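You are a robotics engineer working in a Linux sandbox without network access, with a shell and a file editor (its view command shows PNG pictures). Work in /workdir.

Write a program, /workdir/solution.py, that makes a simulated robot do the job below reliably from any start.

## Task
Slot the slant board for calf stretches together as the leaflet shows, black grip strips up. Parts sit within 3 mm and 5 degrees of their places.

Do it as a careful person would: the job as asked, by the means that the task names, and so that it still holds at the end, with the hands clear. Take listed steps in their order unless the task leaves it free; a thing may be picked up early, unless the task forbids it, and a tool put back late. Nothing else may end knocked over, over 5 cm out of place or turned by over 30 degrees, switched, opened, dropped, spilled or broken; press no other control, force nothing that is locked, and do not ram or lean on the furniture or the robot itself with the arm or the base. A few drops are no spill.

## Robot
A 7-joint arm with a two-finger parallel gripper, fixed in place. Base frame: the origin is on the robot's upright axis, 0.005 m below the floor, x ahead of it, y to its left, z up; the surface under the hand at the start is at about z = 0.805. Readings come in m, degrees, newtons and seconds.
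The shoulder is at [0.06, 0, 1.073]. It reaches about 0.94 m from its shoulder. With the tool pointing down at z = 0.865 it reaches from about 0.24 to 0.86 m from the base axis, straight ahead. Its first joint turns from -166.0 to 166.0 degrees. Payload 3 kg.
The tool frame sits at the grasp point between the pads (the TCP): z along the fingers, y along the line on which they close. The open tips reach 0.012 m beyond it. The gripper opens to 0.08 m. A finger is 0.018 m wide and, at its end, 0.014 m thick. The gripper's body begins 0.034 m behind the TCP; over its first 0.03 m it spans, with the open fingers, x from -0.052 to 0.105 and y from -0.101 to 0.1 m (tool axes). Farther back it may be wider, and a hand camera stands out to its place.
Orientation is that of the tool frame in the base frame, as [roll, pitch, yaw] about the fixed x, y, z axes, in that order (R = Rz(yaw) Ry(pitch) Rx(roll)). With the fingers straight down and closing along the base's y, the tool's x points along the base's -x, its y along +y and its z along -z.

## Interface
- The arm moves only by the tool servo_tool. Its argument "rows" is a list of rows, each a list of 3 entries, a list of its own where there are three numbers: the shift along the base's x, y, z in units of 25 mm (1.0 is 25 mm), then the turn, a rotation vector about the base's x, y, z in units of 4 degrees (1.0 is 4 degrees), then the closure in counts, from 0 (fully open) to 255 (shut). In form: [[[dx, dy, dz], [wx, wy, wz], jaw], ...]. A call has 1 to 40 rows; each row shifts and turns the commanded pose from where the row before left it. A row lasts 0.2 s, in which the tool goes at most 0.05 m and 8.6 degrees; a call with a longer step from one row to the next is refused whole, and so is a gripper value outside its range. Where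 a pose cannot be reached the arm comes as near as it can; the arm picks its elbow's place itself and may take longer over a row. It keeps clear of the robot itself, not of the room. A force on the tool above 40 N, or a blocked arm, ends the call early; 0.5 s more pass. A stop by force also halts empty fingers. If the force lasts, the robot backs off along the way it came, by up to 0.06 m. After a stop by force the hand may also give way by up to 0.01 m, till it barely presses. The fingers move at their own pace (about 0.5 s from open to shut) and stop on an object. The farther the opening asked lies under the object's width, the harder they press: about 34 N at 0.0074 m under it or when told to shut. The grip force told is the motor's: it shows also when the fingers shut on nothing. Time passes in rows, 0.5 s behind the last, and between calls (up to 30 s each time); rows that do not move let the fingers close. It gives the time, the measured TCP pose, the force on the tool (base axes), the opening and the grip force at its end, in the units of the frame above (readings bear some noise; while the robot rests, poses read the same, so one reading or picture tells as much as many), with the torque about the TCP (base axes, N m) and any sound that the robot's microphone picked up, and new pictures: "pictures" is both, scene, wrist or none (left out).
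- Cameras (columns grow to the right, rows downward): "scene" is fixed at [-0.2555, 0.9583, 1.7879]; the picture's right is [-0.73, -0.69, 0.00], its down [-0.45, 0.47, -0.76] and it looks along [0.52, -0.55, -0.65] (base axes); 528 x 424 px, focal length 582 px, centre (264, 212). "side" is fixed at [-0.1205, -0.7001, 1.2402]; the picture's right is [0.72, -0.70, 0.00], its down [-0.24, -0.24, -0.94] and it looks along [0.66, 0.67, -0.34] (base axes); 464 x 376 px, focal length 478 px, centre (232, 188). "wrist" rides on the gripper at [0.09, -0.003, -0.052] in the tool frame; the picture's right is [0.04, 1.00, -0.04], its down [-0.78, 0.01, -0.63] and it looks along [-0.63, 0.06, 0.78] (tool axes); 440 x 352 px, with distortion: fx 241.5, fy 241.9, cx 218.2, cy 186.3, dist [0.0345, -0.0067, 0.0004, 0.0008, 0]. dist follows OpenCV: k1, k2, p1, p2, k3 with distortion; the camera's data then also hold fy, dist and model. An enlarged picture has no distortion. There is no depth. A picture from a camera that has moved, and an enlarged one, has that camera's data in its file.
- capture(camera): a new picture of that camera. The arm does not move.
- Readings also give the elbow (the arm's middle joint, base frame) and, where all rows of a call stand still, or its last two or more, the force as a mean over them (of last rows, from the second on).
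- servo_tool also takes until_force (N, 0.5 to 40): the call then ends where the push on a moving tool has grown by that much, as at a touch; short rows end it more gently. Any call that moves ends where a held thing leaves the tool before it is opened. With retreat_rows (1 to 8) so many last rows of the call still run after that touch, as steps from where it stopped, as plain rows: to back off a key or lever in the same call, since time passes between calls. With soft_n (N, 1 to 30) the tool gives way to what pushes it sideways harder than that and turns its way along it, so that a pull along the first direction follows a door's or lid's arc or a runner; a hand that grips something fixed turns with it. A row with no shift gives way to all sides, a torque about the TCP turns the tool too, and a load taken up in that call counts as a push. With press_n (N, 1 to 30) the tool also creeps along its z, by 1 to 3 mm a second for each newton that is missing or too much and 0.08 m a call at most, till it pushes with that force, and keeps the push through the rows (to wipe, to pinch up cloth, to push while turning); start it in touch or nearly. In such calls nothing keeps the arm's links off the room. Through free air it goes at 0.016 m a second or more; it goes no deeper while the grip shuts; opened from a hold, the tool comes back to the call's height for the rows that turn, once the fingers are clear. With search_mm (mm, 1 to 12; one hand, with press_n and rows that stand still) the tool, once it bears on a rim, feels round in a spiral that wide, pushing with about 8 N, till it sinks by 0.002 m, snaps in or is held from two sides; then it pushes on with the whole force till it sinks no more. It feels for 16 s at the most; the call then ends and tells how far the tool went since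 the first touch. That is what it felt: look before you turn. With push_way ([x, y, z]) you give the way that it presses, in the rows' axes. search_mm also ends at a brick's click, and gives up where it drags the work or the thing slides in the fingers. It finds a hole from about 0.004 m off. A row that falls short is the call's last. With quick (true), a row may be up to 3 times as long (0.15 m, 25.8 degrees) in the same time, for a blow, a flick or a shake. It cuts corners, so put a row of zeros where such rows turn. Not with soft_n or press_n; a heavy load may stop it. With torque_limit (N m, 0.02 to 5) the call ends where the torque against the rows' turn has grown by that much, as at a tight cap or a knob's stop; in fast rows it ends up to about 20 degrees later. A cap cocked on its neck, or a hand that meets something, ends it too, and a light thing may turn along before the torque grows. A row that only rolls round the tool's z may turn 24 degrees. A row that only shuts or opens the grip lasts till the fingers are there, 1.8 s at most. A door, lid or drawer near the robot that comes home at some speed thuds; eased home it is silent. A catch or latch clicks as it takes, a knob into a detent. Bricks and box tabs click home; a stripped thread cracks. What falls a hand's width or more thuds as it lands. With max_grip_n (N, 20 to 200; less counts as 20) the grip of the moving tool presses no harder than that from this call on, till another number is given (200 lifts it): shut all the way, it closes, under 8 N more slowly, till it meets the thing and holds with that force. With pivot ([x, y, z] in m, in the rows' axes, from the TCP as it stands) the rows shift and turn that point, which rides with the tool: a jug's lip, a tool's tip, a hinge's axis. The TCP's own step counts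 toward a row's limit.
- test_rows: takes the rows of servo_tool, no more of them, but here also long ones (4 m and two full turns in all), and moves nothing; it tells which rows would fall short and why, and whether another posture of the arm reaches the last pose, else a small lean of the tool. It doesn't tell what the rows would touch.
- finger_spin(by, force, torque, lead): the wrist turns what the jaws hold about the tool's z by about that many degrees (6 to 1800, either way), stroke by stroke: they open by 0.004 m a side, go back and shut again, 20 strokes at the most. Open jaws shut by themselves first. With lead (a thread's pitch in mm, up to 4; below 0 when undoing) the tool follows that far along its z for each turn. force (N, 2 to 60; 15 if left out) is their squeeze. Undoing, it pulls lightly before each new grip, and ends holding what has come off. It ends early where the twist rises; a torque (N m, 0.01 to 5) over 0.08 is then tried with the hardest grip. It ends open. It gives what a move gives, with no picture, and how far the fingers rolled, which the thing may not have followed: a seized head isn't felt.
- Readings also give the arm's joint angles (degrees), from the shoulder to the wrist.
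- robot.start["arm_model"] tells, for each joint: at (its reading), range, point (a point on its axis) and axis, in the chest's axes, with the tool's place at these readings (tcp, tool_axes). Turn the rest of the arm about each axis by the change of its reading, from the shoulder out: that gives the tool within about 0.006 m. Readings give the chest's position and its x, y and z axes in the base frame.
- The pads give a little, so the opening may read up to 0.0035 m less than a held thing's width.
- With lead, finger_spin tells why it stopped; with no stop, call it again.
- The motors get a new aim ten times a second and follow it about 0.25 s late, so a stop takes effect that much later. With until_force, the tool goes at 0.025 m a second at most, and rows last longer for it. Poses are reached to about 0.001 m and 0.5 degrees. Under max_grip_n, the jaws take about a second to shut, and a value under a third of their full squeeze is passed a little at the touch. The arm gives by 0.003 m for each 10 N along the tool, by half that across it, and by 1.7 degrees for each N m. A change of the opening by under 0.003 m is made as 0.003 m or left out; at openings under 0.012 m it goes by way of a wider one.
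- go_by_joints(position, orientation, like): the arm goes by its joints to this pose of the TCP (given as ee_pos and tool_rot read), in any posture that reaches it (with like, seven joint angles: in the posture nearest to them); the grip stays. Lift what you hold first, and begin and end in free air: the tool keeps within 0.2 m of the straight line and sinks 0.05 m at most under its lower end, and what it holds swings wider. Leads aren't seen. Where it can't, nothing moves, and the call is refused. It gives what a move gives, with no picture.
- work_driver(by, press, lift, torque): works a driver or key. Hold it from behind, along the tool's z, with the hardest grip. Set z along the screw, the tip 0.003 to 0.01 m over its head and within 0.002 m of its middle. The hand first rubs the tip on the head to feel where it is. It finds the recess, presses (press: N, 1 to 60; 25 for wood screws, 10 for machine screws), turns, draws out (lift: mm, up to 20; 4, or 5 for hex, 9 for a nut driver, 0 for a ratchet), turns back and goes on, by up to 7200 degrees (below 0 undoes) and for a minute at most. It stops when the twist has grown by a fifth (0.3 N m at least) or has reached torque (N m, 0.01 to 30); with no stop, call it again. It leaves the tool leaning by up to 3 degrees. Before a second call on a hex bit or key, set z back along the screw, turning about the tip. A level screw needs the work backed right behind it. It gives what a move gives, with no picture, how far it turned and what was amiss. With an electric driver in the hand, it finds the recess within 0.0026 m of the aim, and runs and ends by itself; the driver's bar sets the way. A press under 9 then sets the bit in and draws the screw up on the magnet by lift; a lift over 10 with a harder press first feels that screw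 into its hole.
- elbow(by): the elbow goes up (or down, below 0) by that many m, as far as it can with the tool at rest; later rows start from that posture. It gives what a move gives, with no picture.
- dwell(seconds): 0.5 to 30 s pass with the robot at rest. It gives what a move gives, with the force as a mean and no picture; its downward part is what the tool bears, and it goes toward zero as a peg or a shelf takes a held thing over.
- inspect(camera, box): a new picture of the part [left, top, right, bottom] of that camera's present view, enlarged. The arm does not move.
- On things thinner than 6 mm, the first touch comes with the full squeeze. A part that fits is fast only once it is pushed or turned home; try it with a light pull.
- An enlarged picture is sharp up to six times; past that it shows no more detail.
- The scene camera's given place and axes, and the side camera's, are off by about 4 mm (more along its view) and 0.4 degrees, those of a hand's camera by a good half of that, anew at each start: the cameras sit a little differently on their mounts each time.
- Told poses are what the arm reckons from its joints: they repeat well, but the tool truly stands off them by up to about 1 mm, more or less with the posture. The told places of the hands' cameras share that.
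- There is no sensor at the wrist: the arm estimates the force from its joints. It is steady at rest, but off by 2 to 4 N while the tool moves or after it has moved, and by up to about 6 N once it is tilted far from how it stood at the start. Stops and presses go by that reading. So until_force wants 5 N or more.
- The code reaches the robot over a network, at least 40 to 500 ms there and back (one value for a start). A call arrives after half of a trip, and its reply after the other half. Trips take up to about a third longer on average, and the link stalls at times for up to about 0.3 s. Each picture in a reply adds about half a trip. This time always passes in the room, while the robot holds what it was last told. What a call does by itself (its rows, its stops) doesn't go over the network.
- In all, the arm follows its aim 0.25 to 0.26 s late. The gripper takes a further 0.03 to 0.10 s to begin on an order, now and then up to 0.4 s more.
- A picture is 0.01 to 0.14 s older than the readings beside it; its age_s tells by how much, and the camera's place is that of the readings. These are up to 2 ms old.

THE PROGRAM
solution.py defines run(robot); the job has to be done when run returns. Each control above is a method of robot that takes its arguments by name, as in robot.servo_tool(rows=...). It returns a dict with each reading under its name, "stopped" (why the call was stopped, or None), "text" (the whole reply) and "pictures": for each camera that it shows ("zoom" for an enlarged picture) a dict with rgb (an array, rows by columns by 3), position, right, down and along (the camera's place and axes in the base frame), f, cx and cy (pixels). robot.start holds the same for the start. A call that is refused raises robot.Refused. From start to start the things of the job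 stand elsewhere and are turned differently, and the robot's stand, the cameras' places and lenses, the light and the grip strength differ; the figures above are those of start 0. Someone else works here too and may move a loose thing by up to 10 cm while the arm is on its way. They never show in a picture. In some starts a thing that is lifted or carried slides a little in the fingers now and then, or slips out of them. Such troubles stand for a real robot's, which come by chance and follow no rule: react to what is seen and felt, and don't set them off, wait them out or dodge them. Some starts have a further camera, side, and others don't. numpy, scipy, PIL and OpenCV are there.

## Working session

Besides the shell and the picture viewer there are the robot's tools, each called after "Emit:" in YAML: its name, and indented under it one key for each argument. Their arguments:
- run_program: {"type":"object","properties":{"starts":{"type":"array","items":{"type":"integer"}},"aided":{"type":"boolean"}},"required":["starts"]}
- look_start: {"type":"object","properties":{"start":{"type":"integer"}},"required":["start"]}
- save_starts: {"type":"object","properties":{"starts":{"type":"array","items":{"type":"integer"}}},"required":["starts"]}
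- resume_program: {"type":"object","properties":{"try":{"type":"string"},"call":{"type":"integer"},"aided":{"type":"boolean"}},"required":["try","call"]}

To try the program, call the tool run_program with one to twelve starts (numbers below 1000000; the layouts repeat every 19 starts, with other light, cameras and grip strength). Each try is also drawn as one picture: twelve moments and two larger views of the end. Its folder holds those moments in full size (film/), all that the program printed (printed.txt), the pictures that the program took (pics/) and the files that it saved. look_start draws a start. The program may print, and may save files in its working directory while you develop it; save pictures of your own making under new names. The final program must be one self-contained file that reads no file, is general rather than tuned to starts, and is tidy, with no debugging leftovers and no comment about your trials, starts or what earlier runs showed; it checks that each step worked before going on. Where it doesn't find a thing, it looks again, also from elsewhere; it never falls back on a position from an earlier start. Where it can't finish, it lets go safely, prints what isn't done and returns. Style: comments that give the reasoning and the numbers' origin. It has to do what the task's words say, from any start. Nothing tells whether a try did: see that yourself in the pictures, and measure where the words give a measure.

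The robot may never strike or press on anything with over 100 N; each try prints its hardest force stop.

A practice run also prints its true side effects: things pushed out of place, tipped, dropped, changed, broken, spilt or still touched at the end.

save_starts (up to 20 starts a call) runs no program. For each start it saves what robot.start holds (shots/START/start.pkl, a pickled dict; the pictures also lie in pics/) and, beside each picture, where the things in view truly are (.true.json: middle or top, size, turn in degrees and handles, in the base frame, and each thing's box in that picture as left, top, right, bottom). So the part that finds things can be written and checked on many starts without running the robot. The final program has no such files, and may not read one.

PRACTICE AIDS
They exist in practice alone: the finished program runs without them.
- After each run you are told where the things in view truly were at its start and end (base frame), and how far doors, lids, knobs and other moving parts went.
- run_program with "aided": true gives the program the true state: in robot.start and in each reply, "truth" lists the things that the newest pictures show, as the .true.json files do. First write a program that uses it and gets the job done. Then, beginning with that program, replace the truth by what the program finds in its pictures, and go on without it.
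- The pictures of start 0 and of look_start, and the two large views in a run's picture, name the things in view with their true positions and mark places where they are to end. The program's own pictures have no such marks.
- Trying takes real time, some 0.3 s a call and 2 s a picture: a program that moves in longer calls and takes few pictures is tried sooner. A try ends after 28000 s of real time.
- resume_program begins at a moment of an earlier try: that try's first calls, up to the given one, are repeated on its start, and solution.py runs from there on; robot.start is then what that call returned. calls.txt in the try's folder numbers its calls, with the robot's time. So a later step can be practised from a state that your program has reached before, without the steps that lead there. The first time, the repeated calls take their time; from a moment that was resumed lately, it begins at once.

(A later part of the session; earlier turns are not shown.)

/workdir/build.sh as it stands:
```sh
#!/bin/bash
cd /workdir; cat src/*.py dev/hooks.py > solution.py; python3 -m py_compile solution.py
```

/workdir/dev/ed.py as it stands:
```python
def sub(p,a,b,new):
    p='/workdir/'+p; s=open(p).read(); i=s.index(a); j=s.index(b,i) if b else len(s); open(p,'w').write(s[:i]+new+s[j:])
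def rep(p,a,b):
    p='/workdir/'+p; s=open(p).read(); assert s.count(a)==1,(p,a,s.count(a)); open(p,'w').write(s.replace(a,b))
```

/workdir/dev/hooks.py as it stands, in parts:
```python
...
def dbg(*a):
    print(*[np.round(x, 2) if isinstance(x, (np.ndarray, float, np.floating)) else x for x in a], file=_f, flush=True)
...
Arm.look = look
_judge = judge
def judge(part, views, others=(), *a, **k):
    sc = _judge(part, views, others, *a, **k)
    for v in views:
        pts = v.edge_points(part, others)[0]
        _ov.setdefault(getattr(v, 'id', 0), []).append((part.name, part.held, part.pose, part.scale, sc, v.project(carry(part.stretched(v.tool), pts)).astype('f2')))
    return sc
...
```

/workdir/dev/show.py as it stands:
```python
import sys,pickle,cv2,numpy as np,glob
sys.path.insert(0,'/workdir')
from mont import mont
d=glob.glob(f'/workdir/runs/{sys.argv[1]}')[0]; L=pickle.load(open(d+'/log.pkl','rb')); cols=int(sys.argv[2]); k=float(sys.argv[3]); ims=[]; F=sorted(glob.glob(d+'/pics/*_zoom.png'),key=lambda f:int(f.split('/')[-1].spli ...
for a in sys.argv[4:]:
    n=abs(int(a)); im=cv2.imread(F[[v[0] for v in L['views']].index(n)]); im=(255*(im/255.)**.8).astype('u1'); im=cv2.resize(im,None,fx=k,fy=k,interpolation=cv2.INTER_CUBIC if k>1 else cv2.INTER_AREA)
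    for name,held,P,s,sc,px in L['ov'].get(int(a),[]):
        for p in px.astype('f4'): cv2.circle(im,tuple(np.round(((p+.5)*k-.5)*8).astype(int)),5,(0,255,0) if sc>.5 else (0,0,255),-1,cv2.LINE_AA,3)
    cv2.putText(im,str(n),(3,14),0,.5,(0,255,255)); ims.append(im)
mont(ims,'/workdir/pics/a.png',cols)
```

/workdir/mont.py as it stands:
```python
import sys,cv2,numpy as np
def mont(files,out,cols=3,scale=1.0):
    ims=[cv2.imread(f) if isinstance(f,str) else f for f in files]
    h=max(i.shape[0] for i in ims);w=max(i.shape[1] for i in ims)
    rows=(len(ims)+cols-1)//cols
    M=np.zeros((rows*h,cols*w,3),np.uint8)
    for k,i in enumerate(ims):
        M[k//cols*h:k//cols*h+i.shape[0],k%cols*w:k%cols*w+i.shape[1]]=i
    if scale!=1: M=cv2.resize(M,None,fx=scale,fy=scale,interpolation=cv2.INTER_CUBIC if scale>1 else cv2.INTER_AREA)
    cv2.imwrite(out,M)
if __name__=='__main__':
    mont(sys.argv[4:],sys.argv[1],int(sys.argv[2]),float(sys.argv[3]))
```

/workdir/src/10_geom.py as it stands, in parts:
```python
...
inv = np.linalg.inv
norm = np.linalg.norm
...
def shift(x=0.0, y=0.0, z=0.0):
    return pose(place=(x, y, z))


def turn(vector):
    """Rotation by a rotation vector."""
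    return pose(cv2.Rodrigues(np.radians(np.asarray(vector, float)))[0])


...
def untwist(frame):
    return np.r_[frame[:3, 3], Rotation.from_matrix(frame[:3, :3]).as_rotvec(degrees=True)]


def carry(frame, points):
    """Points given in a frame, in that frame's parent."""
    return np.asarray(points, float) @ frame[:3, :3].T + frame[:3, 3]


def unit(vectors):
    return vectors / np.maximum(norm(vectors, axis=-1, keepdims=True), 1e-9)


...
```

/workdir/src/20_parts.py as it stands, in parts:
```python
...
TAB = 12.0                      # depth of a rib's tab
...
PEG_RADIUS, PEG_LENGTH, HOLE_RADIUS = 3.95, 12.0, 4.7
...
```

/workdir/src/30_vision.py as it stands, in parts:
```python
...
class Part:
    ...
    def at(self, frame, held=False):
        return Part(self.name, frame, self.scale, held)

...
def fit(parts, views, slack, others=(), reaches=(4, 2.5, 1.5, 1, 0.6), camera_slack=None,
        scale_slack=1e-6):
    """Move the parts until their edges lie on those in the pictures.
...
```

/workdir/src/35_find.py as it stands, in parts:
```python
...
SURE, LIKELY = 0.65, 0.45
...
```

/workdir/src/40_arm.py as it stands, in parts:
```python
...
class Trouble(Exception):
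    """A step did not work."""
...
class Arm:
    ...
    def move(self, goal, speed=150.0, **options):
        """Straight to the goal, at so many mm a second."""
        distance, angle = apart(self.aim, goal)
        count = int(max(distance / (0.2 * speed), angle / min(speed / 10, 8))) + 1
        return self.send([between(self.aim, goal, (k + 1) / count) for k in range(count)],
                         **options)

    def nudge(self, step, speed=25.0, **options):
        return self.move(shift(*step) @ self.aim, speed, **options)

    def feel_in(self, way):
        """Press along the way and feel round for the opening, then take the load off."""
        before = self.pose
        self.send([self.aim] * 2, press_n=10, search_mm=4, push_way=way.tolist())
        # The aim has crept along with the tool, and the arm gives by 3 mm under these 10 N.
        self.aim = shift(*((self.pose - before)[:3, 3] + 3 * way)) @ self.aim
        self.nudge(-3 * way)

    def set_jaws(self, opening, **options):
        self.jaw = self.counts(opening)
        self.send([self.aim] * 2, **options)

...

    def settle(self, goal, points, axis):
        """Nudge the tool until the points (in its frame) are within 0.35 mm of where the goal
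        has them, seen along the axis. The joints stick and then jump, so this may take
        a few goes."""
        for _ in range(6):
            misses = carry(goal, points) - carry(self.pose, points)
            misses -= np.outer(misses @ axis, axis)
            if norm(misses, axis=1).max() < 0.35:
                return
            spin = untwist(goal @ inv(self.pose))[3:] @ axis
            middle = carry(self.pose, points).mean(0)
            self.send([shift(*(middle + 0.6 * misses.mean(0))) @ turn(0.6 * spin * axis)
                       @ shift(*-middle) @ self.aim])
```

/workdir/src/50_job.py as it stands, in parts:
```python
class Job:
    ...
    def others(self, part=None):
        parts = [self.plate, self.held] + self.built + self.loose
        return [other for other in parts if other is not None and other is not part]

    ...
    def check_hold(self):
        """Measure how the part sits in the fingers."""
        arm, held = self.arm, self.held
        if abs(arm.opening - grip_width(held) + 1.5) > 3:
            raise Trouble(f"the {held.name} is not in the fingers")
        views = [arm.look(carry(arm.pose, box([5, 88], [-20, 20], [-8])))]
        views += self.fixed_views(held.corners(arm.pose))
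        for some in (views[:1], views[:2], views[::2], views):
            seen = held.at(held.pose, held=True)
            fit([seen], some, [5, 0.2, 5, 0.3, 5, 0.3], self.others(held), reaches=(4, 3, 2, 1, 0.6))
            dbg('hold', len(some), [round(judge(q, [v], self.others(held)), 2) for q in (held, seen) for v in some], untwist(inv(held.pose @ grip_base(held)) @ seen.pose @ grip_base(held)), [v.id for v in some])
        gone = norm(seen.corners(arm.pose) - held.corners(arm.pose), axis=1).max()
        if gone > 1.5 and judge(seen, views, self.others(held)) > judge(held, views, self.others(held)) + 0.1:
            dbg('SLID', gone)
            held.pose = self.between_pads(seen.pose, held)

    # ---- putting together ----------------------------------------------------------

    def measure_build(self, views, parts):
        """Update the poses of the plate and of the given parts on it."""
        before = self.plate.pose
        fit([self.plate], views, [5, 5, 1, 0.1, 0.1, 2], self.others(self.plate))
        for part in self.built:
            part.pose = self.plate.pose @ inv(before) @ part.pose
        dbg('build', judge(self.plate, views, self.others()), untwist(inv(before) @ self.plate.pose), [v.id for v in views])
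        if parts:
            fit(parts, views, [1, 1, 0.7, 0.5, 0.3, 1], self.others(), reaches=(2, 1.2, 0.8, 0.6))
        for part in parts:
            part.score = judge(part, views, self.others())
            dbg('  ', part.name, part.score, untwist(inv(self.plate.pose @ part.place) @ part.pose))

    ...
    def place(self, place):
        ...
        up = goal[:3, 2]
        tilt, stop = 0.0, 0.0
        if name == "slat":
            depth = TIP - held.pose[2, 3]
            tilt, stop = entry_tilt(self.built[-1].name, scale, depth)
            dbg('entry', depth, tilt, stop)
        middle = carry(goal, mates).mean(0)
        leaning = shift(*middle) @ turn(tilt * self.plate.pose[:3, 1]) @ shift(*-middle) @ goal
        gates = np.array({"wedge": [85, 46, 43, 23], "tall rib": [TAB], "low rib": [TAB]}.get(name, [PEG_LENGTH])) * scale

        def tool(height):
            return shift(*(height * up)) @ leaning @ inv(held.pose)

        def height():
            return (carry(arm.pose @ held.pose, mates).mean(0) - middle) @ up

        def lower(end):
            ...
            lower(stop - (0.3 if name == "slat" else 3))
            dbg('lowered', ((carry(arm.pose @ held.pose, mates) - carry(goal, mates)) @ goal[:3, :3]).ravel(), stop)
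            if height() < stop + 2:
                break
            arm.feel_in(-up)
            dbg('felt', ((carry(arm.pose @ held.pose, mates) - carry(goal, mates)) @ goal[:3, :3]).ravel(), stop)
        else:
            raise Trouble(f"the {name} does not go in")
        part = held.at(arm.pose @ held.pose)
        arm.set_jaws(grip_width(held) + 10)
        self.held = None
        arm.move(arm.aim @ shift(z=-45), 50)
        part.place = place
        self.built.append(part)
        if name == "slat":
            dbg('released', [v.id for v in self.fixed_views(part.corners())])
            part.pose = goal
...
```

```bash
cd /workdir; cat > dev/tr.sh <<'E'
#!/bin/bash
# tr.sh RUN FROMPATTERN [N]  : compact trace
sed -n "/$2/,\$p" /workdir/runs/$1/trace.txt | sed -E 's/ q \[[^]]*\]//; s/ +/ /g; s/\[ /[/g; s/the force on the tool changed by as much as was asked; the commanded pose now lies on the row.s line, as far along as the tool got/TOUCH/' | cut -c1-${4:-330} | head -${3:-60}
E
chmod +x dev/tr.sh; dev/tr.sh 009_start0 '^camera'; echo; dev/tr.sh 009_start5 '^camera' 200 | grep -v '^ #'
```

```text
camera scene 0.94 [-1.03 -0.46 -7.6 0.24 -0.28 0.11] 47
camera side 0.87 [1.75 -2.35 -0.07 0.11 -0.14 -0.24] 48
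===== tall rib
 #49 t133 28 [541.1 -217.8 1068.8] F [0.8, 0.8, 0.2] w 80.1 0.1
 #51 t136 6 [523.2 -108.8 1068.6] F [-0.7, -1.3, 0.8] w 80.1 0.1
examine tall rib 0.84 [-0.49 0.51 0.07 0.15 0.11 0.01] [50, 52]
grip [0. 0. 13. 0. 0. -180.] 28.63 324.4 [-20.78 480.5 905.64 29.93 -0.13 0.03 0. ]
 #53 t138 8 [509.8 -169.8 950.4] F [-1.0, -1.0, 1.6] w 28.3 0.1
hover 0.89 [-0.05 -0.23 -0.16 -0.01 0.02 -0.06] 54
 #55 t140 2 [509.9 -169.9 935.6] F [-1.4, -1.1, 1.4] w 28.3 0.1
 #56 t142 6 {'until_force': 9} [510.3 -170.1 905.1] F [-1.1, -1.0, 2.2] w 28.3 0.0
 #57 t143 2 [510.2 -170. 904.9] F [-1.0, -1.0, 2.5] w 12.6 33.8
 #58 t145 3 [510.1 -170.5 935.5] F [-1.5, -0.5, -1.9] w 12.6 33.7
 #59 t149 15 [528.8 2.3 941.8] F [-0.7, -0.6, 0.5] w 12.6 33.5
 #61 t150 3 [512.4 80.8 941.7] F [-0.9, -1.9, -0.8] w 12.6 34.4
build 0.92 [-0.08 -0.22 0.26 -0.06 -0.05 -0.05] [60, 62]
 #63 t152 2 [520.2 41.1 945.2] F [-2.0, 0.1, 0.6] w 0.0 26.5 stopped in row 2: the held thing left the tool; the commanded pose is now the measured one
 #64 t154 2 [520.3 41.3 930.1] F [-0.5, -0.6, 1.9] w 0.0 26.4
the tall rib is not in the fingers
real 131.3 cpu 44.65

camera scene 0.67 [2.38 0.35 2.04 0.1 -0.06 -0.33] 47
camera side 0.83 [1.13 -0.07 -2.56 0.06 -0.05 0. ] 48
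===== tall rib
examine tall rib 0.89 [0.75 -0.23 0.01 -0.17 0.07 0.09] [50, 52]
grip [0. 0. 13. 0. 0. -180.] 28.25 324.44 [-9.57 481.41 890.89 12.77 -0.1 0.1 0. ]
hover 0.67 [-0.13 0.46 -0.1 -0.02 -0.08 0.04] 54
build 0.85 [-0.12 -0.72 -0.04 -0.03 0.03 0.12] [60, 62]
hold 1 [0.0, 0.84] [-0.7 -0.66 0.7 0.36 -0.55 0.2 ] [65]
hold 2 [0.0, 0.78, 0.79, 0.87] [0.25 -0.64 0.03 0.25 0.08 0.26] [65, 66]
hold 2 [0.0, 0.75, 0.76, 0.92] [0.41 -0.51 -0.02 0.2 -0.12 0.43] [65, 67]
hold 3 [0.0, 0.78, 0.75, 0.81, 0.87, 0.92] [0.35 -0.53 -0.01 0.25 -0.07 0.34] [65, 66, 67]
settled [0.47 0.34 14.27 0.47 0.37 14.44]
lowered [-0.07 0.57 8.93 -0.07 0.6 8.97] 0.0
felt [-9.42 2.04 -1.23 -9.47 -0.63 -1.83] 0.0
lowered [-9.48 1.94 -1.16 -9.53 -0.73 -1.89] 0.0
rezero [1.98 5.21 0.12 0.1 0.51 1.83]
build 0.6 [1.3 -5.09 0.26 -0.03 -0.02 -2.17] [82, 84]
 tall rib 0.29 [-8.96 0.24 -1.37 -1.26 0.67 -1.65]
 with fixed [0.39, 0.36, 0.33, 0.56] [-8.42 0.35 0.32 -1.54 -0.05 0.08]
===== low rib
examine low rib 0.86 [0.97 -0.05 0.55 -0. 0.03 0.09] [88, 90]
grip [0. 0. 13. -0. 0. -180.] 28.25 335.1 [-1.68 471.1 851.63 4.89 -0.04 0.15 0. ]
hover 0.76 [0.23 0.6 -0.17 -0.02 -0.06 0.04] 92
build 0.8 [-0.64 0.42 -0.38 0. 0.07 0.1 ] [98, 100]
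hold 1 [0.73, 0.84] [-0.14 -0.23 0.18 0.17 -0.72 0.14] [103]
hold 2 [0.73, 0.15, 0.81, 0.86] [0.28 -0.38 -0.6 0.31 -0.23 0.01] [103, 104]
hold 2 [0.73, 0.53, 0.76, 0.7] [0.43 -0.21 -0.62 0.17 -0.15 0.18] [103, 105]
hold 3 [0.73, 0.15, 0.53, 0.78, 0.87, 0.71] [0.41 -0.32 -0.66 0.27 -0.12 0.08] [103, 104, 105]
settled [-0.27 0.09 13.61 -0.27 0.17 13.53]
lowered [-0.15 0.46 0.8 -0.15 0.54 0.73] 0.0
build 0.66 [0.5 0.07 0.21 -0.01 0.01 -0.07] [117, 119]
 low rib 0.87 [0.06 0.28 0.03 -0.34 0.04 0.25]
 with fixed [0.82, 0.87, 0.75, 0.83] [0.09 0.44 -0.21 -0.39 -0.11 0.26]
===== wedge
examine wedge 0.84 [-0.15 -0.48 0.44 -0.36 0.15 -0.04] [123, 125]
grip [0. 0. 13. -0. -0. -0.] 28.25 155.08 [20.16 661.37 881.8 -100.35 19.56 -3.72 0. ]
hover 0.0 [0.04 0.15 -0.03 -0.01 0.02 -0.01] 127
seat [[-0.18 0.07 0.07]
 [-2.82 -8.41 -0.75]] -3.59
build 0.67 [-0.58 -0.01 0.33 0.01 -0.03 0.08] [133, 135]
 tall rib 0.5 [-9.17 0.44 -1.28 -1.63 0.62 -0.1 ]
 low rib 0.88 [0.21 0.44 -0.14 -0.4 0.02 0.19]
seat [[-0.41 0.22 -0.12]
 [-1.8 -8.69 -0.7 ]] -3.74
hold 1 [0.0, 0.0] [3.76 0.28 -0.66 -0.11 0.08 0.13] [138]
hold 2 [0.0, 0.15, 0.0, 0.76] [-2.14 0.48 -2.7 -0.55 -1.58 -0.08] [138, 139]
hold 2 [0.0, 0.18, 0.0, 0.9] [0.46 0.38 -1.32 -0.45 -0.21 0.05] [138, 140]
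hold 3 [0.0, 0.15, 0.18, 0.0, 0.63, 0.9] [0.1 0.3 -1.07 -0.55 -0.17 0.08] [138, 139, 140]
SLID 1.68
settled [-0.12 -0.63 87.62 -0.18 0.02 88.01]
lowered [0.74 -0.18 42.56 0.61 0.52 43.43] 0.0
felt [3.43 -1.93 40.84 3.11 -5.22 42.67] 0.0
rezero [2.37 -0.49 0.12 -0.24 0.47 1.74]
lowered [3.34 -1.94 41.43 3.13 -5.51 42.54] 0.0
felt [4.55 -2.11 39.61 4.29 -6.21 40.95] 0.0
lowered [4.45 -1.86 39.84 4.21 -6.31 40.94] 0.0
felt [-5.27 -5.56 31.92 -5.84 -6.5 35.43] 0.0
rezero [1.5 -0.76 -0.4 -0.6 0.7 -1.31]
lowered [-5.27 -5.43 32.51 -5.72 -6.18 35.3 ] 0.0
felt [-12.53 -8.48 31.19 -12.93 -13.2 33.25] 0.0
rezero [0.22 -0. -0.02 0.05 -0.21 1.68]
lowered [-12.63 -8.48 30.96 -13.07 -13.21 33.26] 0.0
felt [-8.77 -11.43 32.16 -9.13 -11.26 34.47] 0.0
the wedge does not go in
real 369.71 cpu 39.2
```

View /workdir/runs/009_start0/film.png

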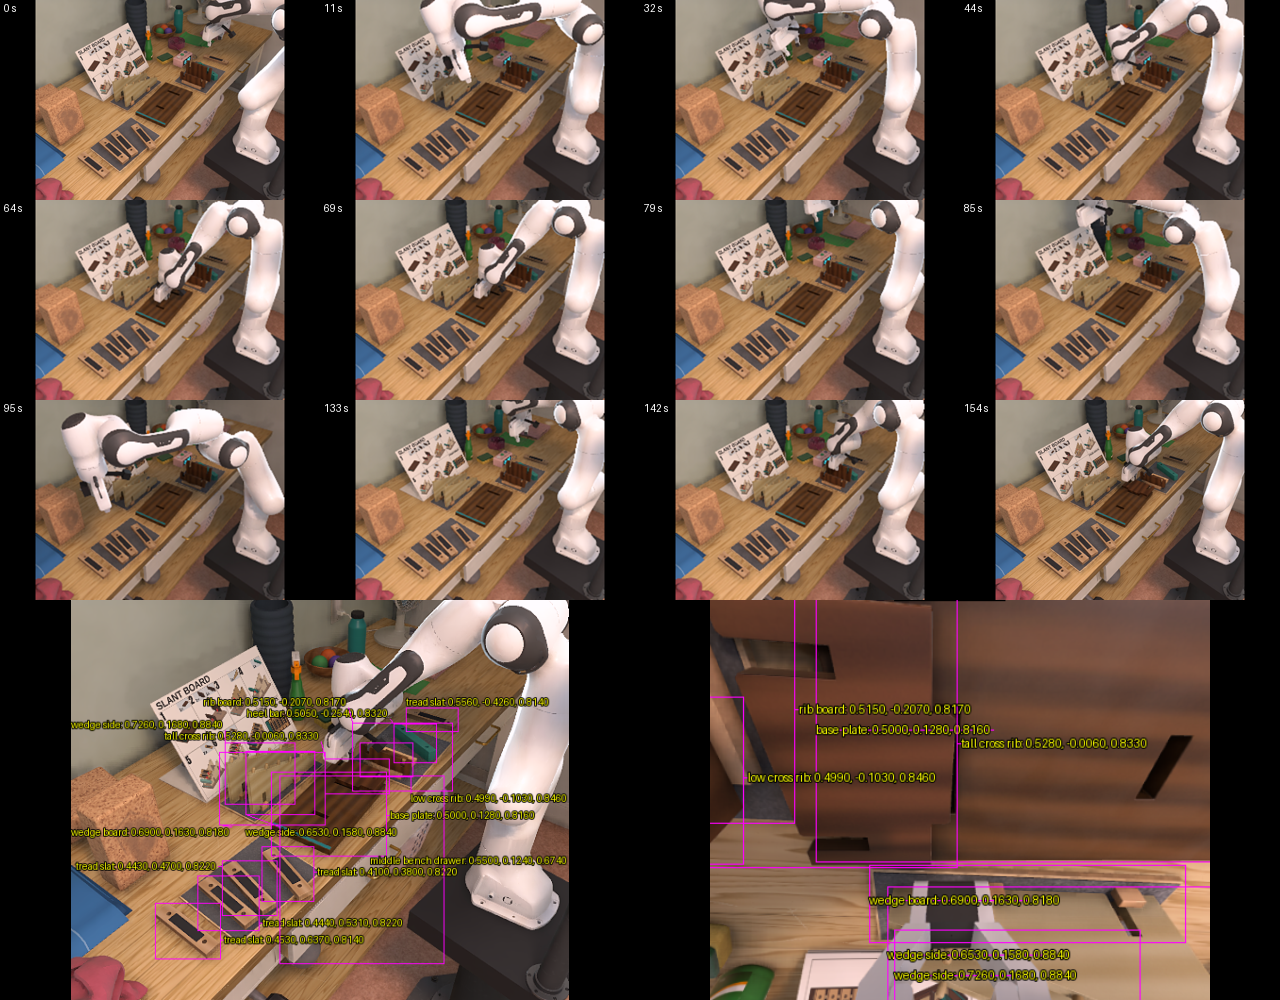

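```bash
cd /workdir; dev/tr.sh 009_start5 '^hold 3' 18 500; dev/tr.sh 009_start5 '#106' 12; dev/tr.sh 009_start5 '^SLID' 14 500; python3 dev/show.py 009_start5 3 0.85 47 48 66 67 139 140; ls runs/009_start0; sed -n 55,70p runs/009_start0/calls.txt | cut -c1-200
```

```text
hold 3 [0.0, 0.78, 0.75, 0.81, 0.87, 0.92] [0.35 -0.53 -0.01 0.25 -0.07 0.34] [65, 66, 67]
 #68 t133 3 {'until_force': 8} [533.5 112.6 903.5] F [1.1, -0.5, -0.2] w 12.2 35.1
 #69 t134 1 [532.4 112. 902.5] F [1.5, -0.5, -1.2] w 12.2 34.8
 #70 t135 1 [533.4 111.8 903.5] F [0.5, -0.3, -1.5] w 12.2 35.3
 #71 t136 1 [533. 112.1 902.7] F [0.5, -0.1, -1.5] w 12.2 34.7
 #72 t136 1 [532.8 111.2 903.3] F [0.4, 0.1, -1.8] w 12.2 34.7
 #73 t137 1 [531.7 111.4 903.2] F [0.8, -0.1, -1.9] w 12.2 35.3
 #74 t138 1 [533. 112. 902.8] F [-0.4, -0.5, -1.7] w 12.2 35.1
settled [0.47 0.34 14.27 0.47 0.37 14.44]
 #75 t140 11 {'until_force': 7} [532.6 112.2 897.4] F [-0.1, -0.4, 1.0] w 12.2 34.9 stopped in row 6: TOUCH
lowered [-0.07 0.57 8.93 -0.07 0.6 8.97] 0.0
 #76 t158 2 {'press_n': 10, 'search_mm': 4} [525. 111.3 887. ] F [1.8, -10.3, 8.0] w 12.2 34.3 the tool went since the first touch: [-0.0076, -0.0007, -0.0053]
 #77 t158 1 [523.9 113.2 886.9] F [3.1, -5.0, 0.3] w 12.2 34.9
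felt [-9.42 2.04 -1.23 -9.47 -0.63 -1.83] 0.0
 #78 t159 2 {'until_force': 7} [524. 113.1 886.9] F [0.5, -5.1, 2.6] w 12.2 34.7
lowered [-9.48 1.94 -1.16 -9.53 -0.73 -1.89] 0.0
 #79 t161 2 [524. 112.9 886.9] F [1.3, 0.1, -1.4] w 22.2 0.2
 #80 t162 5 [523.3 115.4 930.6] F [1.2, -1.3, -1.9] w 22.2 0.0
 #106 t188 3 {'until_force': 8} [519.9 248.7 860.9] F [0.9, -1.7, 0.2] w 12.2 34.6
 #107 t189 1 [519.9 248.5 860.9] F [0.8, -1.7, 0.2] w 12.2 34.6
 #108 t190 1 [518.6 247.7 860.6] F [1.9, -0.5, -1.2] w 12.2 34.9
 #109 t190 1 [519. 249. 860.7] F [1.7, -0.8, -1.3] w 12.2 35.2
 #110 t191 1 [518.8 248.8 861.4] F [1.3, -0.8, -1.6] w 12.2 35.2
 #111 t192 1 [520.1 248.5 861.1] F [0.3, -1.0, -0.9] w 12.2 35.0
 #112 t193 1 [518.8 248.7 861.1] F [1.1, -0.9, -0.4] w 12.2 34.5
settled [-0.27 0.09 13.61 -0.27 0.17 13.53]
 #113 t195 10 {'until_force': 7} [518.9 249.1 848.3] F [0.2, -1.8, 0.8] w 12.2 34.8 stopped in row 10: TOUCH
lowered [-0.15 0.46 0.8 -0.15 0.54 0.73] 0.0
 #114 t196 2 [518.9 249.1 848.2] F [1.2, -1.3, 0.2] w 22.2 0.0
 #115 t198 5 [518.4 248.4 893.2] F [0.0, -0.4, -1.3] w 22.2 0.1
SLID 1.68
 #141 t231 3 {'until_force': 8} [461.7 169.8 982. ] F [0.3, -1.4, 0.1] w 12.2 35.4
 #142 t231 1 [461.3 171.8 981.5] F [0.1, -1.8, -0.3] w 12.2 35.3
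 #143 t232 1 [460.9 170.9 981.9] F [0.8, -1.6, -1.1] w 12.2 34.7
 #144 t233 1 [460. 171.2 981.6] F [1.5, -1.5, -0.9] w 12.2 34.6
 #145 t234 1 [460.2 171.7 981.6] F [0.8, -1.9, -1.5] w 12.2 35.5
 #146 t234 1 [461.4 170.8 982.1] F [0.2, -1.6, -1.1] w 12.2 35.2
 #147 t235 1 [460.3 171.3 981.4] F [1.1, -1.8, -1.1] w 12.2 34.9
settled [-0.12 -0.63 87.62 -0.18 0.02 88.01]
 #148 t240 37 {'until_force': 7} [460.7 170.7 936.6] F [2.1, -0.8, -0.5] w 12.2 35.0 stopped in row 20: TOUCH
lowered [0.74 -0.18 42.56 0.61 0.52 43.43] 0.0
 #149 t257 2 {'press_n': 10, 'search_mm': 4} [457.3 169.5 934.9] F [3.3, 0.0, 3.2] w 12.2 35.0 the tool went since the first touch: [-0.0036, -0.0018, -0.0015]
 #150 t258 1 [456.6 168.5 935.4] F [3.5, 0.1, -0.1] w 12.2 34.8
felt [3.43 -1.93 40.84 3.11 -5.22 42.67] 0.0
calls.txt
film
film.png
log.pkl
pics
printed.txt
solution.py
trace.txt
55 140.0 s servo_tool
56 142.0 s servo_tool
57 143.4 s servo_tool
58 144.8 s servo_tool
59 148.7 s servo_tool
60 148.9 s inspect
61 150.4 s servo_tool
62 150.7 s inspect
63 152.4 s servo_tool
64 153.6 s servo_tool
```

View /workdir/pics/a.png

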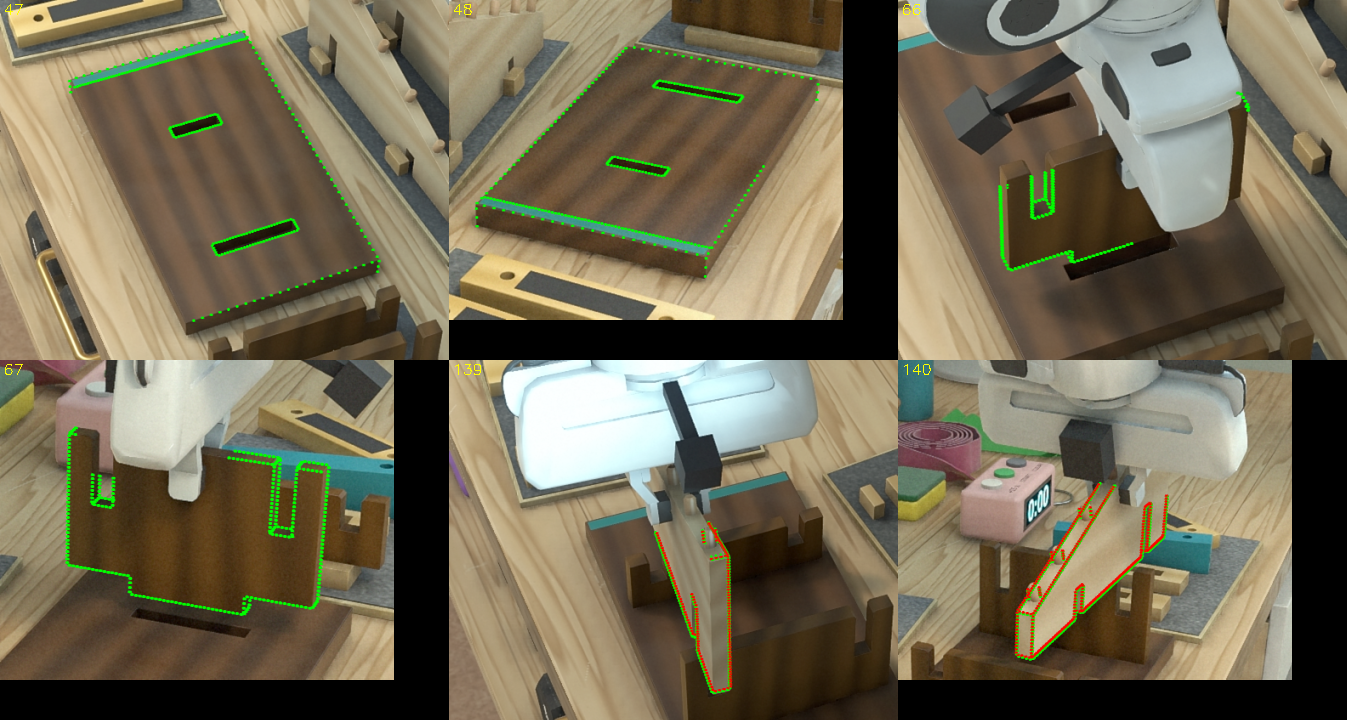

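```bash
cd /workdir
cd dev && python3 - <<'E'
from ed import *
p='src/40_arm.py'
sub(p,'    def feel_in','    def set_jaws','')
sub(p,'    def settle',None,'''    def settle(self, goal, points, axis):
        """Nudge the tool until the points (in its frame) are within 0.8 mm of where the goal
        has them, seen along the axis. The joints stick and jump, so it gets no better."""
        for _ in range(2):
            misses = carry(goal, points) - carry(self.pose, points)
            misses -= np.outer(misses @ axis, axis)
            if norm(misses, axis=1).max() < 0.8:
                return
            spin = untwist(goal @ inv(self.pose))[3:] @ axis
            middle = carry(self.pose, points).mean(0)
            self.send([shift(*(middle + 0.4 * misses.mean(0))) @ turn(0.4 * spin * axis)
                       @ shift(*-middle) @ self.aim])

    def stir(self, way, advance, radius):
        """Advance while circling three times, out to the radius and back to the middle."""
        side = unit(np.cross(way, self.aim[:3, 0]))
        rows = np.arange(1, 27)
        radii = np.interp(rows, [1, 24, 26], [0.45 * radius, radius, 0])
        depths = np.interp(rows, [0, 2, 20], [0, 0.4 * advance, advance])
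        return self.send([shift(*(carry(turn(45 * row * way), size * side) + depth * way)) @ self.aim
                          for row, size, depth in zip(rows, radii, depths)])

''')
p='src/50_job.py'
sub(p,"        gates = np.array(","        part = held.at(arm.pose @ held.pose)",'''        gates = np.array({"wedge": [85, 43, 23], "tall rib": [TAB], "low rib": [TAB]}.get(name, [PEG_LENGTH])) * scale

        def tool(height):
            return shift(*(height * up)) @ leaning @ inv(held.pose)

        def height(frame):
            return (carry(frame @ held.pose, mates).mean(0) - middle) @ up

        def show(what):
            dbg(what, ((carry(arm.pose @ held.pose, mates) - carry(goal, mates)) @ goal[:3, :3]).ravel(), 'aim', height(arm.aim), 'stop', stop)

        arm.move(tool(gates[0] + 30))
        arm.move(tool(gates[0] + 15), 60)
        self.check_hold()
        clear = gates[0] + 1.5 + HOLE_RADIUS * np.sin(np.radians(tilt))
        arm.move(tool(clear), 20, until_force=7)
        arm.settle(tool(clear), carry(held.pose, mates), up)
        show('settled')
        for gate in gates:
            if height(arm.aim) > gate + 5:
                arm.nudge((gate + 1 - height(arm.aim)) * up, 15, until_force=7)
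                show('at gate %.1f' % gate)
            arm.stir(-up, min(height(arm.aim) - max(gate - 2, stop - 0.3), 5), 1.8)
            show('stirred')
        for radius in (2.2, 3, 3, 4):
            arm.nudge((stop - (0.3 if name == "slat" else 3) - height(arm.aim)) * up, 8, until_force=7)
            show('lowered')
            if height(arm.pose) < stop + 2:
                break
            arm.stir(-up, 2.5, radius)
            show('stirred')
        else:
            raise Trouble(f"the {name} does not go in")
''')
rep(p,"part = held.at(arm.pose @ held.pose)","part = held.at(goal)")
rep(p,"fit([self.plate], views, [5, 5, 1, 0.1, 0.1, 2], self.others(self.plate))","fit([self.plate], views, [5, 5, 0.05, 0.02, 0.02, 2], self.others(self.plate),\n            reaches=(7, 4, 2.5, 1.5, 1, 0.6))")
sub(p,"        for some in (views[:1]","    # ---- putting",'''        for some in (views[:2], views):
            seen = held.at(held.pose, held=True)
            fit([seen], some, [0.1, 0.05, 0.1, 0.03, 0.05, 0.03], self.others(held), reaches=(2, 1.5, 1, 0.6))
            dbg('hold', len(some), [round(judge(q, [v], self.others(held)), 2) for q in (held, seen) for v in some], untwist(inv(held.pose) @ seen.pose), [v.id for v in some])
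        seen.score = judge(seen, views, self.others(held))
        for drop, pitch in itertools.product((0, 5, 10), (0, -5, 5, -10, 10)):
            if seen.score > SURE:
                break
            slid = held.at(shift(z=drop) @ turn(pitch * Y) @ held.pose, held=True)
            fit([slid], views, [5, 0.05, 5, 0.03, 5, 0.03], self.others(held), reaches=(5, 3, 2, 1, 0.6))
            slid.score = judge(slid, views, self.others(held))
            if slid.score > seen.score + 0.05:
                seen = slid
                dbg('SLID', seen.score, untwist(seen.pose @ inv(held.pose)))
        held.pose = seen.pose

''')
p='dev/hooks.py'
rep(p,"_judge = judge","""_send = Arm.send
def send(self, *a, **k):
    r = _send(self, *a, **k); _f.seek(_f.tell() - 1); dbg(' lag', (self.pose - self.aim)[:3, 3].round(1), untwist(self.pose @ inv(self.aim))[3:].round(1)); return r
Arm.send = send
_judge = judge""")
E
cd ..; ./build.sh
```

```text
(no output)
```

Emit:
run_program:
  starts: [5,1]

```text
start 5: the program ran to its end; ended at 357 s after 210 calls; force stops 0; side effects: none; picture: runs/010_start5/film.png
truly, at the start (base frame, m): base plate middle [0.525, 0.199, 0.804], turned -85.0 degrees; low cross rib middle [0.531, -0.013, 0.834], turned 93.0 degrees; tall cross rib middle [0.534, -0.079, 0.854], turned 93.0 degrees; wedge side middle [0.685, 0.203, 0.871], turned 100.0 degrees; wedge side middle [0.755, 0.215, 0.871], turned 100.0 degrees; heel bar middle [0.546, -0.125, 0.82], turned 104.0 degrees; tread slat middle [0.473, 0.66, 0.808], turned 41.0 degrees; tread slat middle [0.47, 0.537, 0.811], turned 88.0 degrees; tread slat middle [0.49, 0.48, 0.811], turned 89.0 degrees; tread slat middle [0.474, 0.424, 0.811], turned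 92.0 degrees; tread slat middle [0.556, -0.234, 0.811], turned -120.0 degrees; tread board middle [0.49, 0.51, 0.798], turned -91.0 degrees
truly, at the end (base frame, m): base plate middle [0.525, 0.199, 0.804], turned -85.0 degrees; low cross rib middle [0.521, 0.249, 0.832], turned 95.0 degrees; tall cross rib middle [0.532, 0.112, 0.852], turned 95.0 degrees; wedge side middle [0.469, 0.194, 0.883], turned -85.0 degrees; wedge side middle [0.581, 0.203, 0.883], turned -85.0 degrees; heel bar middle [0.516, 0.322, 0.871], turned 95.0 degrees; tread slat middle [0.473, 0.66, 0.808], turned 41.0 degrees; tread slat middle [0.47, 0.537, 0.811], turned 88.0 degrees; tread slat middle [0.49, 0.48, 0.811], turned 89.0 degrees; tread slat middle [0.474, 0.424, 0.811], turned 92.0 degrees; tread slat middle [0.556, -0.234, 0.811], turned -120.0 degrees; tread board middle [0.49, 0.51, 0.798], turned -91.0 degrees; wedge board middle [0.72, 0.209, 0.806], turned -80.0 degrees; yoga block middle [0.75, 0.644, 0.832], turned 159.0 degrees; slant board leaflet middle [0.901, 0.231, 0.927], turned -83.0 degrees; middle bench drawer middle [0.607, 0.201, 0.663], slid to 0.0 (shut 0.0, open 0.36)
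truly, parts that move: add key slides from 0 (shut) to 2 (open) mm: -0 at the start, -0 to -0 on the way, -0 at the end; start key slides from 0 (shut) to 2 (open) mm: -0 at the start, -0 to -0 on the way, -0 at the end; clear key slides from 0 (shut) to 2 (open) mm: -0 at the start, -0 to -0 on the way, -0 at the end; middle bench drawer slides from 0 (shut) to 360 (open) mm: 0 at the start, 0 to 0 on the way, 0 at the end; mat spray trigger turns from 0 (shut) to 20 (open) degrees: -0 at the start, -0 to -0 on the way, -0 at the end
the hand can't get at the slat

start 1: the program ran to its end; ended at 205 s after 75 calls; force stops 0; side effects: sb rib tall is still touched; picture: runs/010_start1/film.png
truly, at the start (base frame, m): base plate middle [0.547, 0.068, 0.819], turned -98.0 degrees; low cross rib middle [0.528, -0.159, 0.85], turned 87.0 degrees; tall cross rib middle [0.527, -0.228, 0.871], turned 89.0 degrees; wedge side middle [0.702, 0.02, 0.888], turned 88.0 degrees; wedge side middle [0.777, 0.017, 0.888], turned 88.0 degrees; heel bar middle [0.499, -0.297, 0.835], turned 113.0 degrees; tread slat middle [0.499, 0.584, 0.822], turned -48.0 degrees; tread slat middle [0.526, 0.445, 0.825], turned 100.0 degrees; tread slat middle [0.505, 0.372, 0.825], turned 97.0 degrees; tread slat middle [0.511, 0.308, 0.825], turned 90.0 degrees; tread slat middle [0.493, -0.431, 0.823], turned 121.0 degrees; rib board middle [0.527, -0.266, 0.82], turned -91.0 degrees; add key middle [0.698, -0.297, 0.867], slid to -0.0 (shut 0.0, open 0.002); start key middle [0.697, -0.337, 0.867], slid to -0.0 (shut 0.0, open 0.002); hold timer middle [0.691, -0.337, 0.837], turned -91.0 degrees; clear key middle [0.697, -0.377, 0.867], slid to -0.0 (shut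 0.0, open 0.002)
truly, at the end (base frame, m): base plate middle [0.49, 0.061, 0.819], turned -99.0 degrees; low cross rib middle [0.528, -0.159, 0.85], turned 87.0 degrees; tall cross rib middle [0.527, -0.019, 0.881], turned 82.0 degrees; wedge side middle [0.702, 0.02, 0.888], turned 88.0 degrees; wedge side middle [0.777, 0.017, 0.888], turned 88.0 degrees; heel bar middle [0.499, -0.297, 0.835], turned 113.0 degrees; tread slat middle [0.499, 0.584, 0.822], turned -48.0 degrees; tread slat middle [0.526, 0.445, 0.825], turned 100.0 degrees; tread slat middle [0.505, 0.372, 0.825], turned 97.0 degrees; tread slat middle [0.511, 0.308, 0.825], turned 90.0 degrees; tread slat middle [0.493, -0.431, 0.823], turned 121.0 degrees; wedge board middle [0.739, 0.019, 0.821], turned -92.0 degrees; rib board middle [0.527, -0.266, 0.82], turned -90.0 degrees; middle bench drawer middle [0.576, 0.059, 0.677], slid to 0.0432 (shut 0.0, open 0.36); add key middle [0.698, -0.297, 0.867], slid to -0.0 (shut 0.0, open 0.002); start key middle [0.697, -0.337, 0.867], slid to -0.0 (shut 0.0, open 0.002)
truly, parts that move: add key slides from 0 (shut) to 2 (open) mm: -0 at the start, -0 to -0 on the way, -0 at the end; start key slides from 0 (shut) to 2 (open) mm: -0 at the start, -0 to -0 on the way, -0 at the end; clear key slides from 0 (shut) to 2 (open) mm: -0 at the start, -0 to -0 on the way, -0 at the end; mat spray trigger turns from 0 (shut) to 20 (open) degrees: -0 at the start, -0 to -0 on the way, -0 at the end; middle bench drawer slides from 0 (shut) to 360 (open) mm: 43.2 at the start, 43.2 to 43.2 on the way, 43.2 at the end
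the tall rib does not go in
```

```bash
cd /workdir; dev/tr.sh 010_start5 '^found' 400 170| grep -v '^ #' | grep -v '^seat\|^ \[\|^grip\|^hold 2\|^hover'; echo; dev/tr.sh 010_start1 '^plate' 400 170| grep -v '^ #' | head -30
```

```text
found tall rib 0.74 [534.07 -79.72 855.11] 3.16 0.19
found heel bar 0.92 [545.91 -125.73 820.93] 13.96 0.59
found low rib 0.87 [529.98 -13.66 835.37] 3.13 0.01
found slat 0.91 [556. -234.67 810.21] 150.31 0.46
found slat 0.77 [472.81 659.62 808.72] 131.14 4.72
found slat 0.77 [490.51 479.19 811.16] -0.32 1.24
found slat 0.74 [473.52 423.84 810.12] 1.9 0.54
found slat 0.71 [470.18 537.36 810.73] -2.27 2.35
found wedge 0.86 [685.25 203.48 870.79] 99.87 0.23
found wedge 0.75 [755.61 215.37 871.07] 99.76 0.12
camera scene 0.67 [2.56 0.99 1.2 0.12 -0.06 -0.39] 47
camera side 0.83 [2.37 -0.58 -2.59 0.04 -0.11 0.01] 48
===== tall rib
examine tall rib 0.85 [0.14 -0.12 -0.34 -0.17 0.15 0.16] [50, 52]
build 0.85 [-0.03 -0.78 0.02 -0. -0. 0.1 ] [60, 62]
hold 3 [0.0, 0.0, 0.35, 0.0, 0.0, 0.81] [0.66 -0.04 -0.07 0.01 0.09 0.02] [65, 66, 67]
SLID 0.68 [-0.99 -0.09 0.15 -0.02 -0.07 -0.03]
settled [0.12 -0.52 12.76 0.12 -0.25 12.72] aim 13.75 stop 0.0
stirred [-0.11 -0.23 9.69 -0.12 -0.09 9.79] aim 10.25 stop 0.0
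lowered [0.11 0.25 0.29 0.11 0.38 0.39] aim 0.31 stop 0.0
build 0.49 [0.35 0.25 -0.01 -0. -0. -0.18] [75, 77]
 tall rib 0.85 [0.27 0.08 -0.27 0.23 0.16 0.5 ]
 with fixed [0.73, 0.93, 0.85, 0.88] [0.49 0.09 0.31 0.11 0.02 0.44]
===== low rib
examine low rib 0.82 [1.18 0.12 -1.47 0.08 0.06 0.18] [81, 83]
build 0.83 [-0.29 0.42 -0. -0. 0. 0.14] [91, 93]
hold 3 [0.0, 0.77, 0.17, 0.0, 0.77, 0.54] [-0.21 -0.07 0.2 0.01 -0.02 0.02] [96, 97, 98]
SLID 0.64 [0.4 -0.07 -0.71 -0.01 -0.03 -0.02]
settled [-0.45 0.4 13.38 -0.45 0.27 13.26] aim 13.75 stop 0.0
stirred [0.02 0.15 10.28 0.02 0.03 10.16] aim 10.25 stop 0.0
lowered [-0.17 0.56 0.34 -0.17 0.44 0.3 ] aim 0.31 stop 0.0
build 0.63 [0.42 0.31 -0.01 -0. 0. -0.08] [106, 108]
 low rib 0.91 [-0.01 0.24 0.01 0.06 0.06 0.07]
 with fixed [0.8, 0.87, 0.76, 0.87] [-0.01 0.32 -0.06 -0.12 -0.04 0.06]
===== wedge
examine wedge 0.84 [-0.59 -0.19 0.32 -0.34 0.19 -0.04] [112, 114]
build 0.71 [-0.64 -0.2 0. -0. -0. 0.12] [122, 124]
 tall rib 0.74 [-0.19 0.27 -0.51 0.12 0.1 0.23]
 low rib 0.87 [0.36 0.49 -0.03 0.02 0.03 -0.1 ]
hold 3 [0.0, 0.37, 0.8, 0.0, 0.57, 0.91] [0.07 -0.09 -0.19 -0.01 0.03 0.02] [127, 128, 129]
settled [-0.62 0.02 89.18 -0.66 -0.58 89.4 ] aim 88.26 stop 0.0
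stirred [-0.71 0.12 85.37 -0.75 -0.47 85.6 ] aim 84.76 stop 0.0
at gate 43.9 [-0.15 0.3 47.08 -0.29 -0.34 48.02] aim 44.89 stop 0.0
stirred [-0.56 -0.29 43.34 -0.63 -0.21 43.81] aim 41.89 stop 0.0
at gate 23.5 [-0.86 -0.57 41.74 -0.82 -0.3 41.49] aim 41.6 stop 0.0
stirred [-0.47 -0.79 36.48 -0.51 -0.52 36.7 ] aim 36.6 stop 0.0
lowered [-0.32 -0.78 1.54 -0.39 -0.27 2.01] aim 1.83 stop 0.0
build 0.66 [0.25 0.27 0.01 -0. 0. -0.04] [142, 144]
 wedge 0.84 [0.07 -0.33 1.9 -0.17 -0.33 0.12]
 with fixed [0.79, 0.66, 0.88, 0.89] [-0.09 -0.55 0.77 -0.13 -0.32 0.06]
===== wedge
examine wedge 0.86 [-0.49 -0.16 -1.03 -0.22 0.21 0.09] [148, 150]
build 0.33 [0.27 -0.19 0.02 -0. 0. -0.03] [158, 160]
 tall rib 0.36 [-0.22 0.89 -0.7 -0.11 0.18 0.47]
 low rib 0.62 [-0.28 0.74 0.06 -0.04 0.14 0.11]
hold 3 [0.0, 0.9, 0.72, 0.0, 0.9, 0.77] [0.05 0.08 0.12 -0.06 0.03 0.04] [163, 164, 165]
settled [-0.1 0.58 88.06 -0.12 0.24 88.24] aim 88.26 stop 0.0
stirred [-0.9 0.55 84.76 -0.93 0.2 84.94] aim 84.76 stop 0.0
at gate 43.9 [-0.37 0.37 45.86 -0.5 0.03 46.76] aim 44.89 stop 0.0
stirred [-0.07 0.15 42.89 -0.06 -0.53 42.83] aim 41.89 stop 0.0
at gate 23.5 [-0.36 0.1 25.36 -0.49 -0.29 26.26] aim 24.48 stop 0.0
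stirred [-0.21 0.41 22.69 -0.2 -0.03 22.63] aim 21.48 stop 0.0
lowered [-0.31 0.04 0.69 -0.3 -0.06 0.63] aim 0.67 stop 0.0
build 0.33 [0.17 -0.46 0.01 -0. 0. -0.08] [176, 178]
 wedge 0.86 [-0.68 0.23 0.94 -0.09 -0.1 0.13]
 with fixed [0.86, 0.82, 0.89, 0.77] [-0.92 0.3 0.57 -0.03 -0.06 0.11]
===== heel bar
examine heel bar 0.96 [0.36 -0.18 -1.08 -0.64 -0.14 0.09] [182, 184]
build 0.0 [-0.43 0.56 0. -0. 0. 0.07] [192, 194]
 wedge 0.91 [0.22 -0.29 1.1 -0.13 -0.27 0.15]
 wedge 0.67 [-0.72 0.13 0.32 0.07 -0.05 0.09]
hold 3 [0.0, 0.69, 0.0, 0.0, 0.82, 0.0] [-0.04 -0.01 0.22 0. 0.01 0.01] [197, 198, 199]
SLID 0.66 [0.17 -0.06 -0.7 0. -0.06 -0.02]
settled [0.36 0.1 14.36 0.36 -0.32 14.2 ] aim 13.75 stop 0.0
stirred [0.38 0.51 10.57 0.38 0.09 10.41] aim 10.25 stop 0.0
lowered [0.2 0.92 0.93 0.2 0.5 0.78] aim 0.83 stop 0.0
build 0.54 [0.35 0.05 -0. -0. -0. -0.02] [206, 208]
 heel bar 0.95 [0.22 0.92 0. 0.19 -0.09 0.4 ]
 with fixed [0.95, 0.9, 0.55, 0.95] [0.19 1.07 0.12 -0.18 -0.21 0.42]
===== slat
the hand can't get at the slat
real 396.85 cpu 45.2

plates [(0.47, array([542., 93., 828.]), 0.9244230608258279), (0.75, array([553., 72., 827.]), 1.0768390943910071)]
plate 0.46 [550.18 70.64 832.08 0.03 0.1 -97.97] 106.81 [-0.08 -0.52 -0.56 0.11 -0.04 -0.26]
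touch 2.16 [-2.8 0.2 4. ]
plate 0.54 [549.44 70.21 830.02 0.03 0. -97.97] 106.81 [-0.47 -1.59 1.32 0.13 -0.06 -0.26]
found tall rib 0.81 [529.83 -227.93 869.59] -0.58 0.09
found heel bar 0.88 [502.44 -297.01 833.1 ] 23.27 1.24
found low rib 0.76 [530.53 -158.25 848.81] 176.95 0.12
found slat 0.92 [512.59 310.91 827.13] 0.45 0.73
found slat 0.92 [526.82 448.58 825.53] 10.04 3.32
found slat 0.89 [506.44 374.5 826.57] 6.82 2.12
found slat 0.86 [496.67 -431.58 819.85] 31.02 6.22
found slat 0.64 [500.15 587.86 819.68] 41.39 4.08
found wedge 0.82 [705.12 21.93 886.63] 88.2 0.47
found wedge 0.73 [779.38 19.11 888.04] 88.17 0.19
camera scene 0.0 [-1.08 -1.82 7.65 1. -2.46 -0.32] 47
camera side 0.0 [-2.76 -3.93 17.95 -0.13 -3.09 -0.27] 48
===== tall rib
examine tall rib 0.88 [0.09 1.29 1.32 0.01 0.13 0.13] [50, 52]
grip [-0. 0. 13. -0. 0. -180.] 28.82 282.95 [-25.72 521.75 909.71 25.27 -0.02 0.03 0. ]
hover 0.82 [-0.21 -0.28 0.22 0.01 -0.01 -0.02] 54
build 0.0 [0.66 -1.09 0. 0. 0. -0.27] [60, 62]
hold 1 [0.0, 0.07] [-0.02 0.01 -0.01 -0.01 -0.01 -0. ] [65]
hold 1 [0.0, 0.07] [-0.02 0.01 -0.01 -0.01 -0.01 -0. ] [65]
SLID 0.3 [-1.14 0.02 3.45 0.01 0.82 0.01]
SLID 0.37 [-4.26 0.01 4.71 0. 3.26 0. ]
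settled [-0.15 0.43 14.32 -0.15 0.5 14.19] aim 14.32 stop 0.0
stirred [0.32 0.22 10.98 0.32 0.29 10.72] aim 10.82 stop 0.0
lowered [0.36 -0.14 10.28 0.36 0.06 10.02] aim 10.2 stop 0.0
stirred [-0.35 -0.23 10.16 -0.35 -0.04 9.5 ] aim 7.7 stop 0.0
lowered [-0.31 -0.14 9.69 -0.32 0.05 8.75] aim 7.7 stop 0.0
```

```bash
cd /workdir; python3 dev/show.py 010_start1 4 0.8 12 14 16 18 20 22 24 47; dev/tr.sh 010_start5 '#49' 150 | grep '^ #' | sed -E 's/.*lag//' | tr -d '[]' | python3 -c "
import sys,numpy as np; a=np.loadtxt(sys.stdin); print(a.mean(0).round(2),a.std(0).round(2)); print(a[::8])"
```

```text
[ 0.3   0.38  0.18 -0.    0.05 -0.13] [0.28 0.33 0.69 0.15 0.13 0.14]
[[-0.4  0.2 -0.3  0.1 -0.1 -0.1]
 [ 0.7  0.7 -0.9  0.1  0.1 -0.3]
 [ 0.9  0.1 -0.2  0.2 -0.1 -0. ]
 [ 0.3 -0.1  0.5  0.3  0.1 -0. ]
 [ 0.5  0.1 -0.   0.   0.2 -0.2]
 [ 1.   0.2  0.8 -0.1 -0.1 -0.1]
 [ 0.2  0.2  0.9 -0.1 -0.1 -0.3]
 [-0.1  0.6  0.  -0.1  0.1 -0.1]
 [ 0.4  0.6  0.3 -0.1 -0.3 -0.1]
 [ 0.2 -0.1 -0.1 -0.1  0.1 -0.2]]
```

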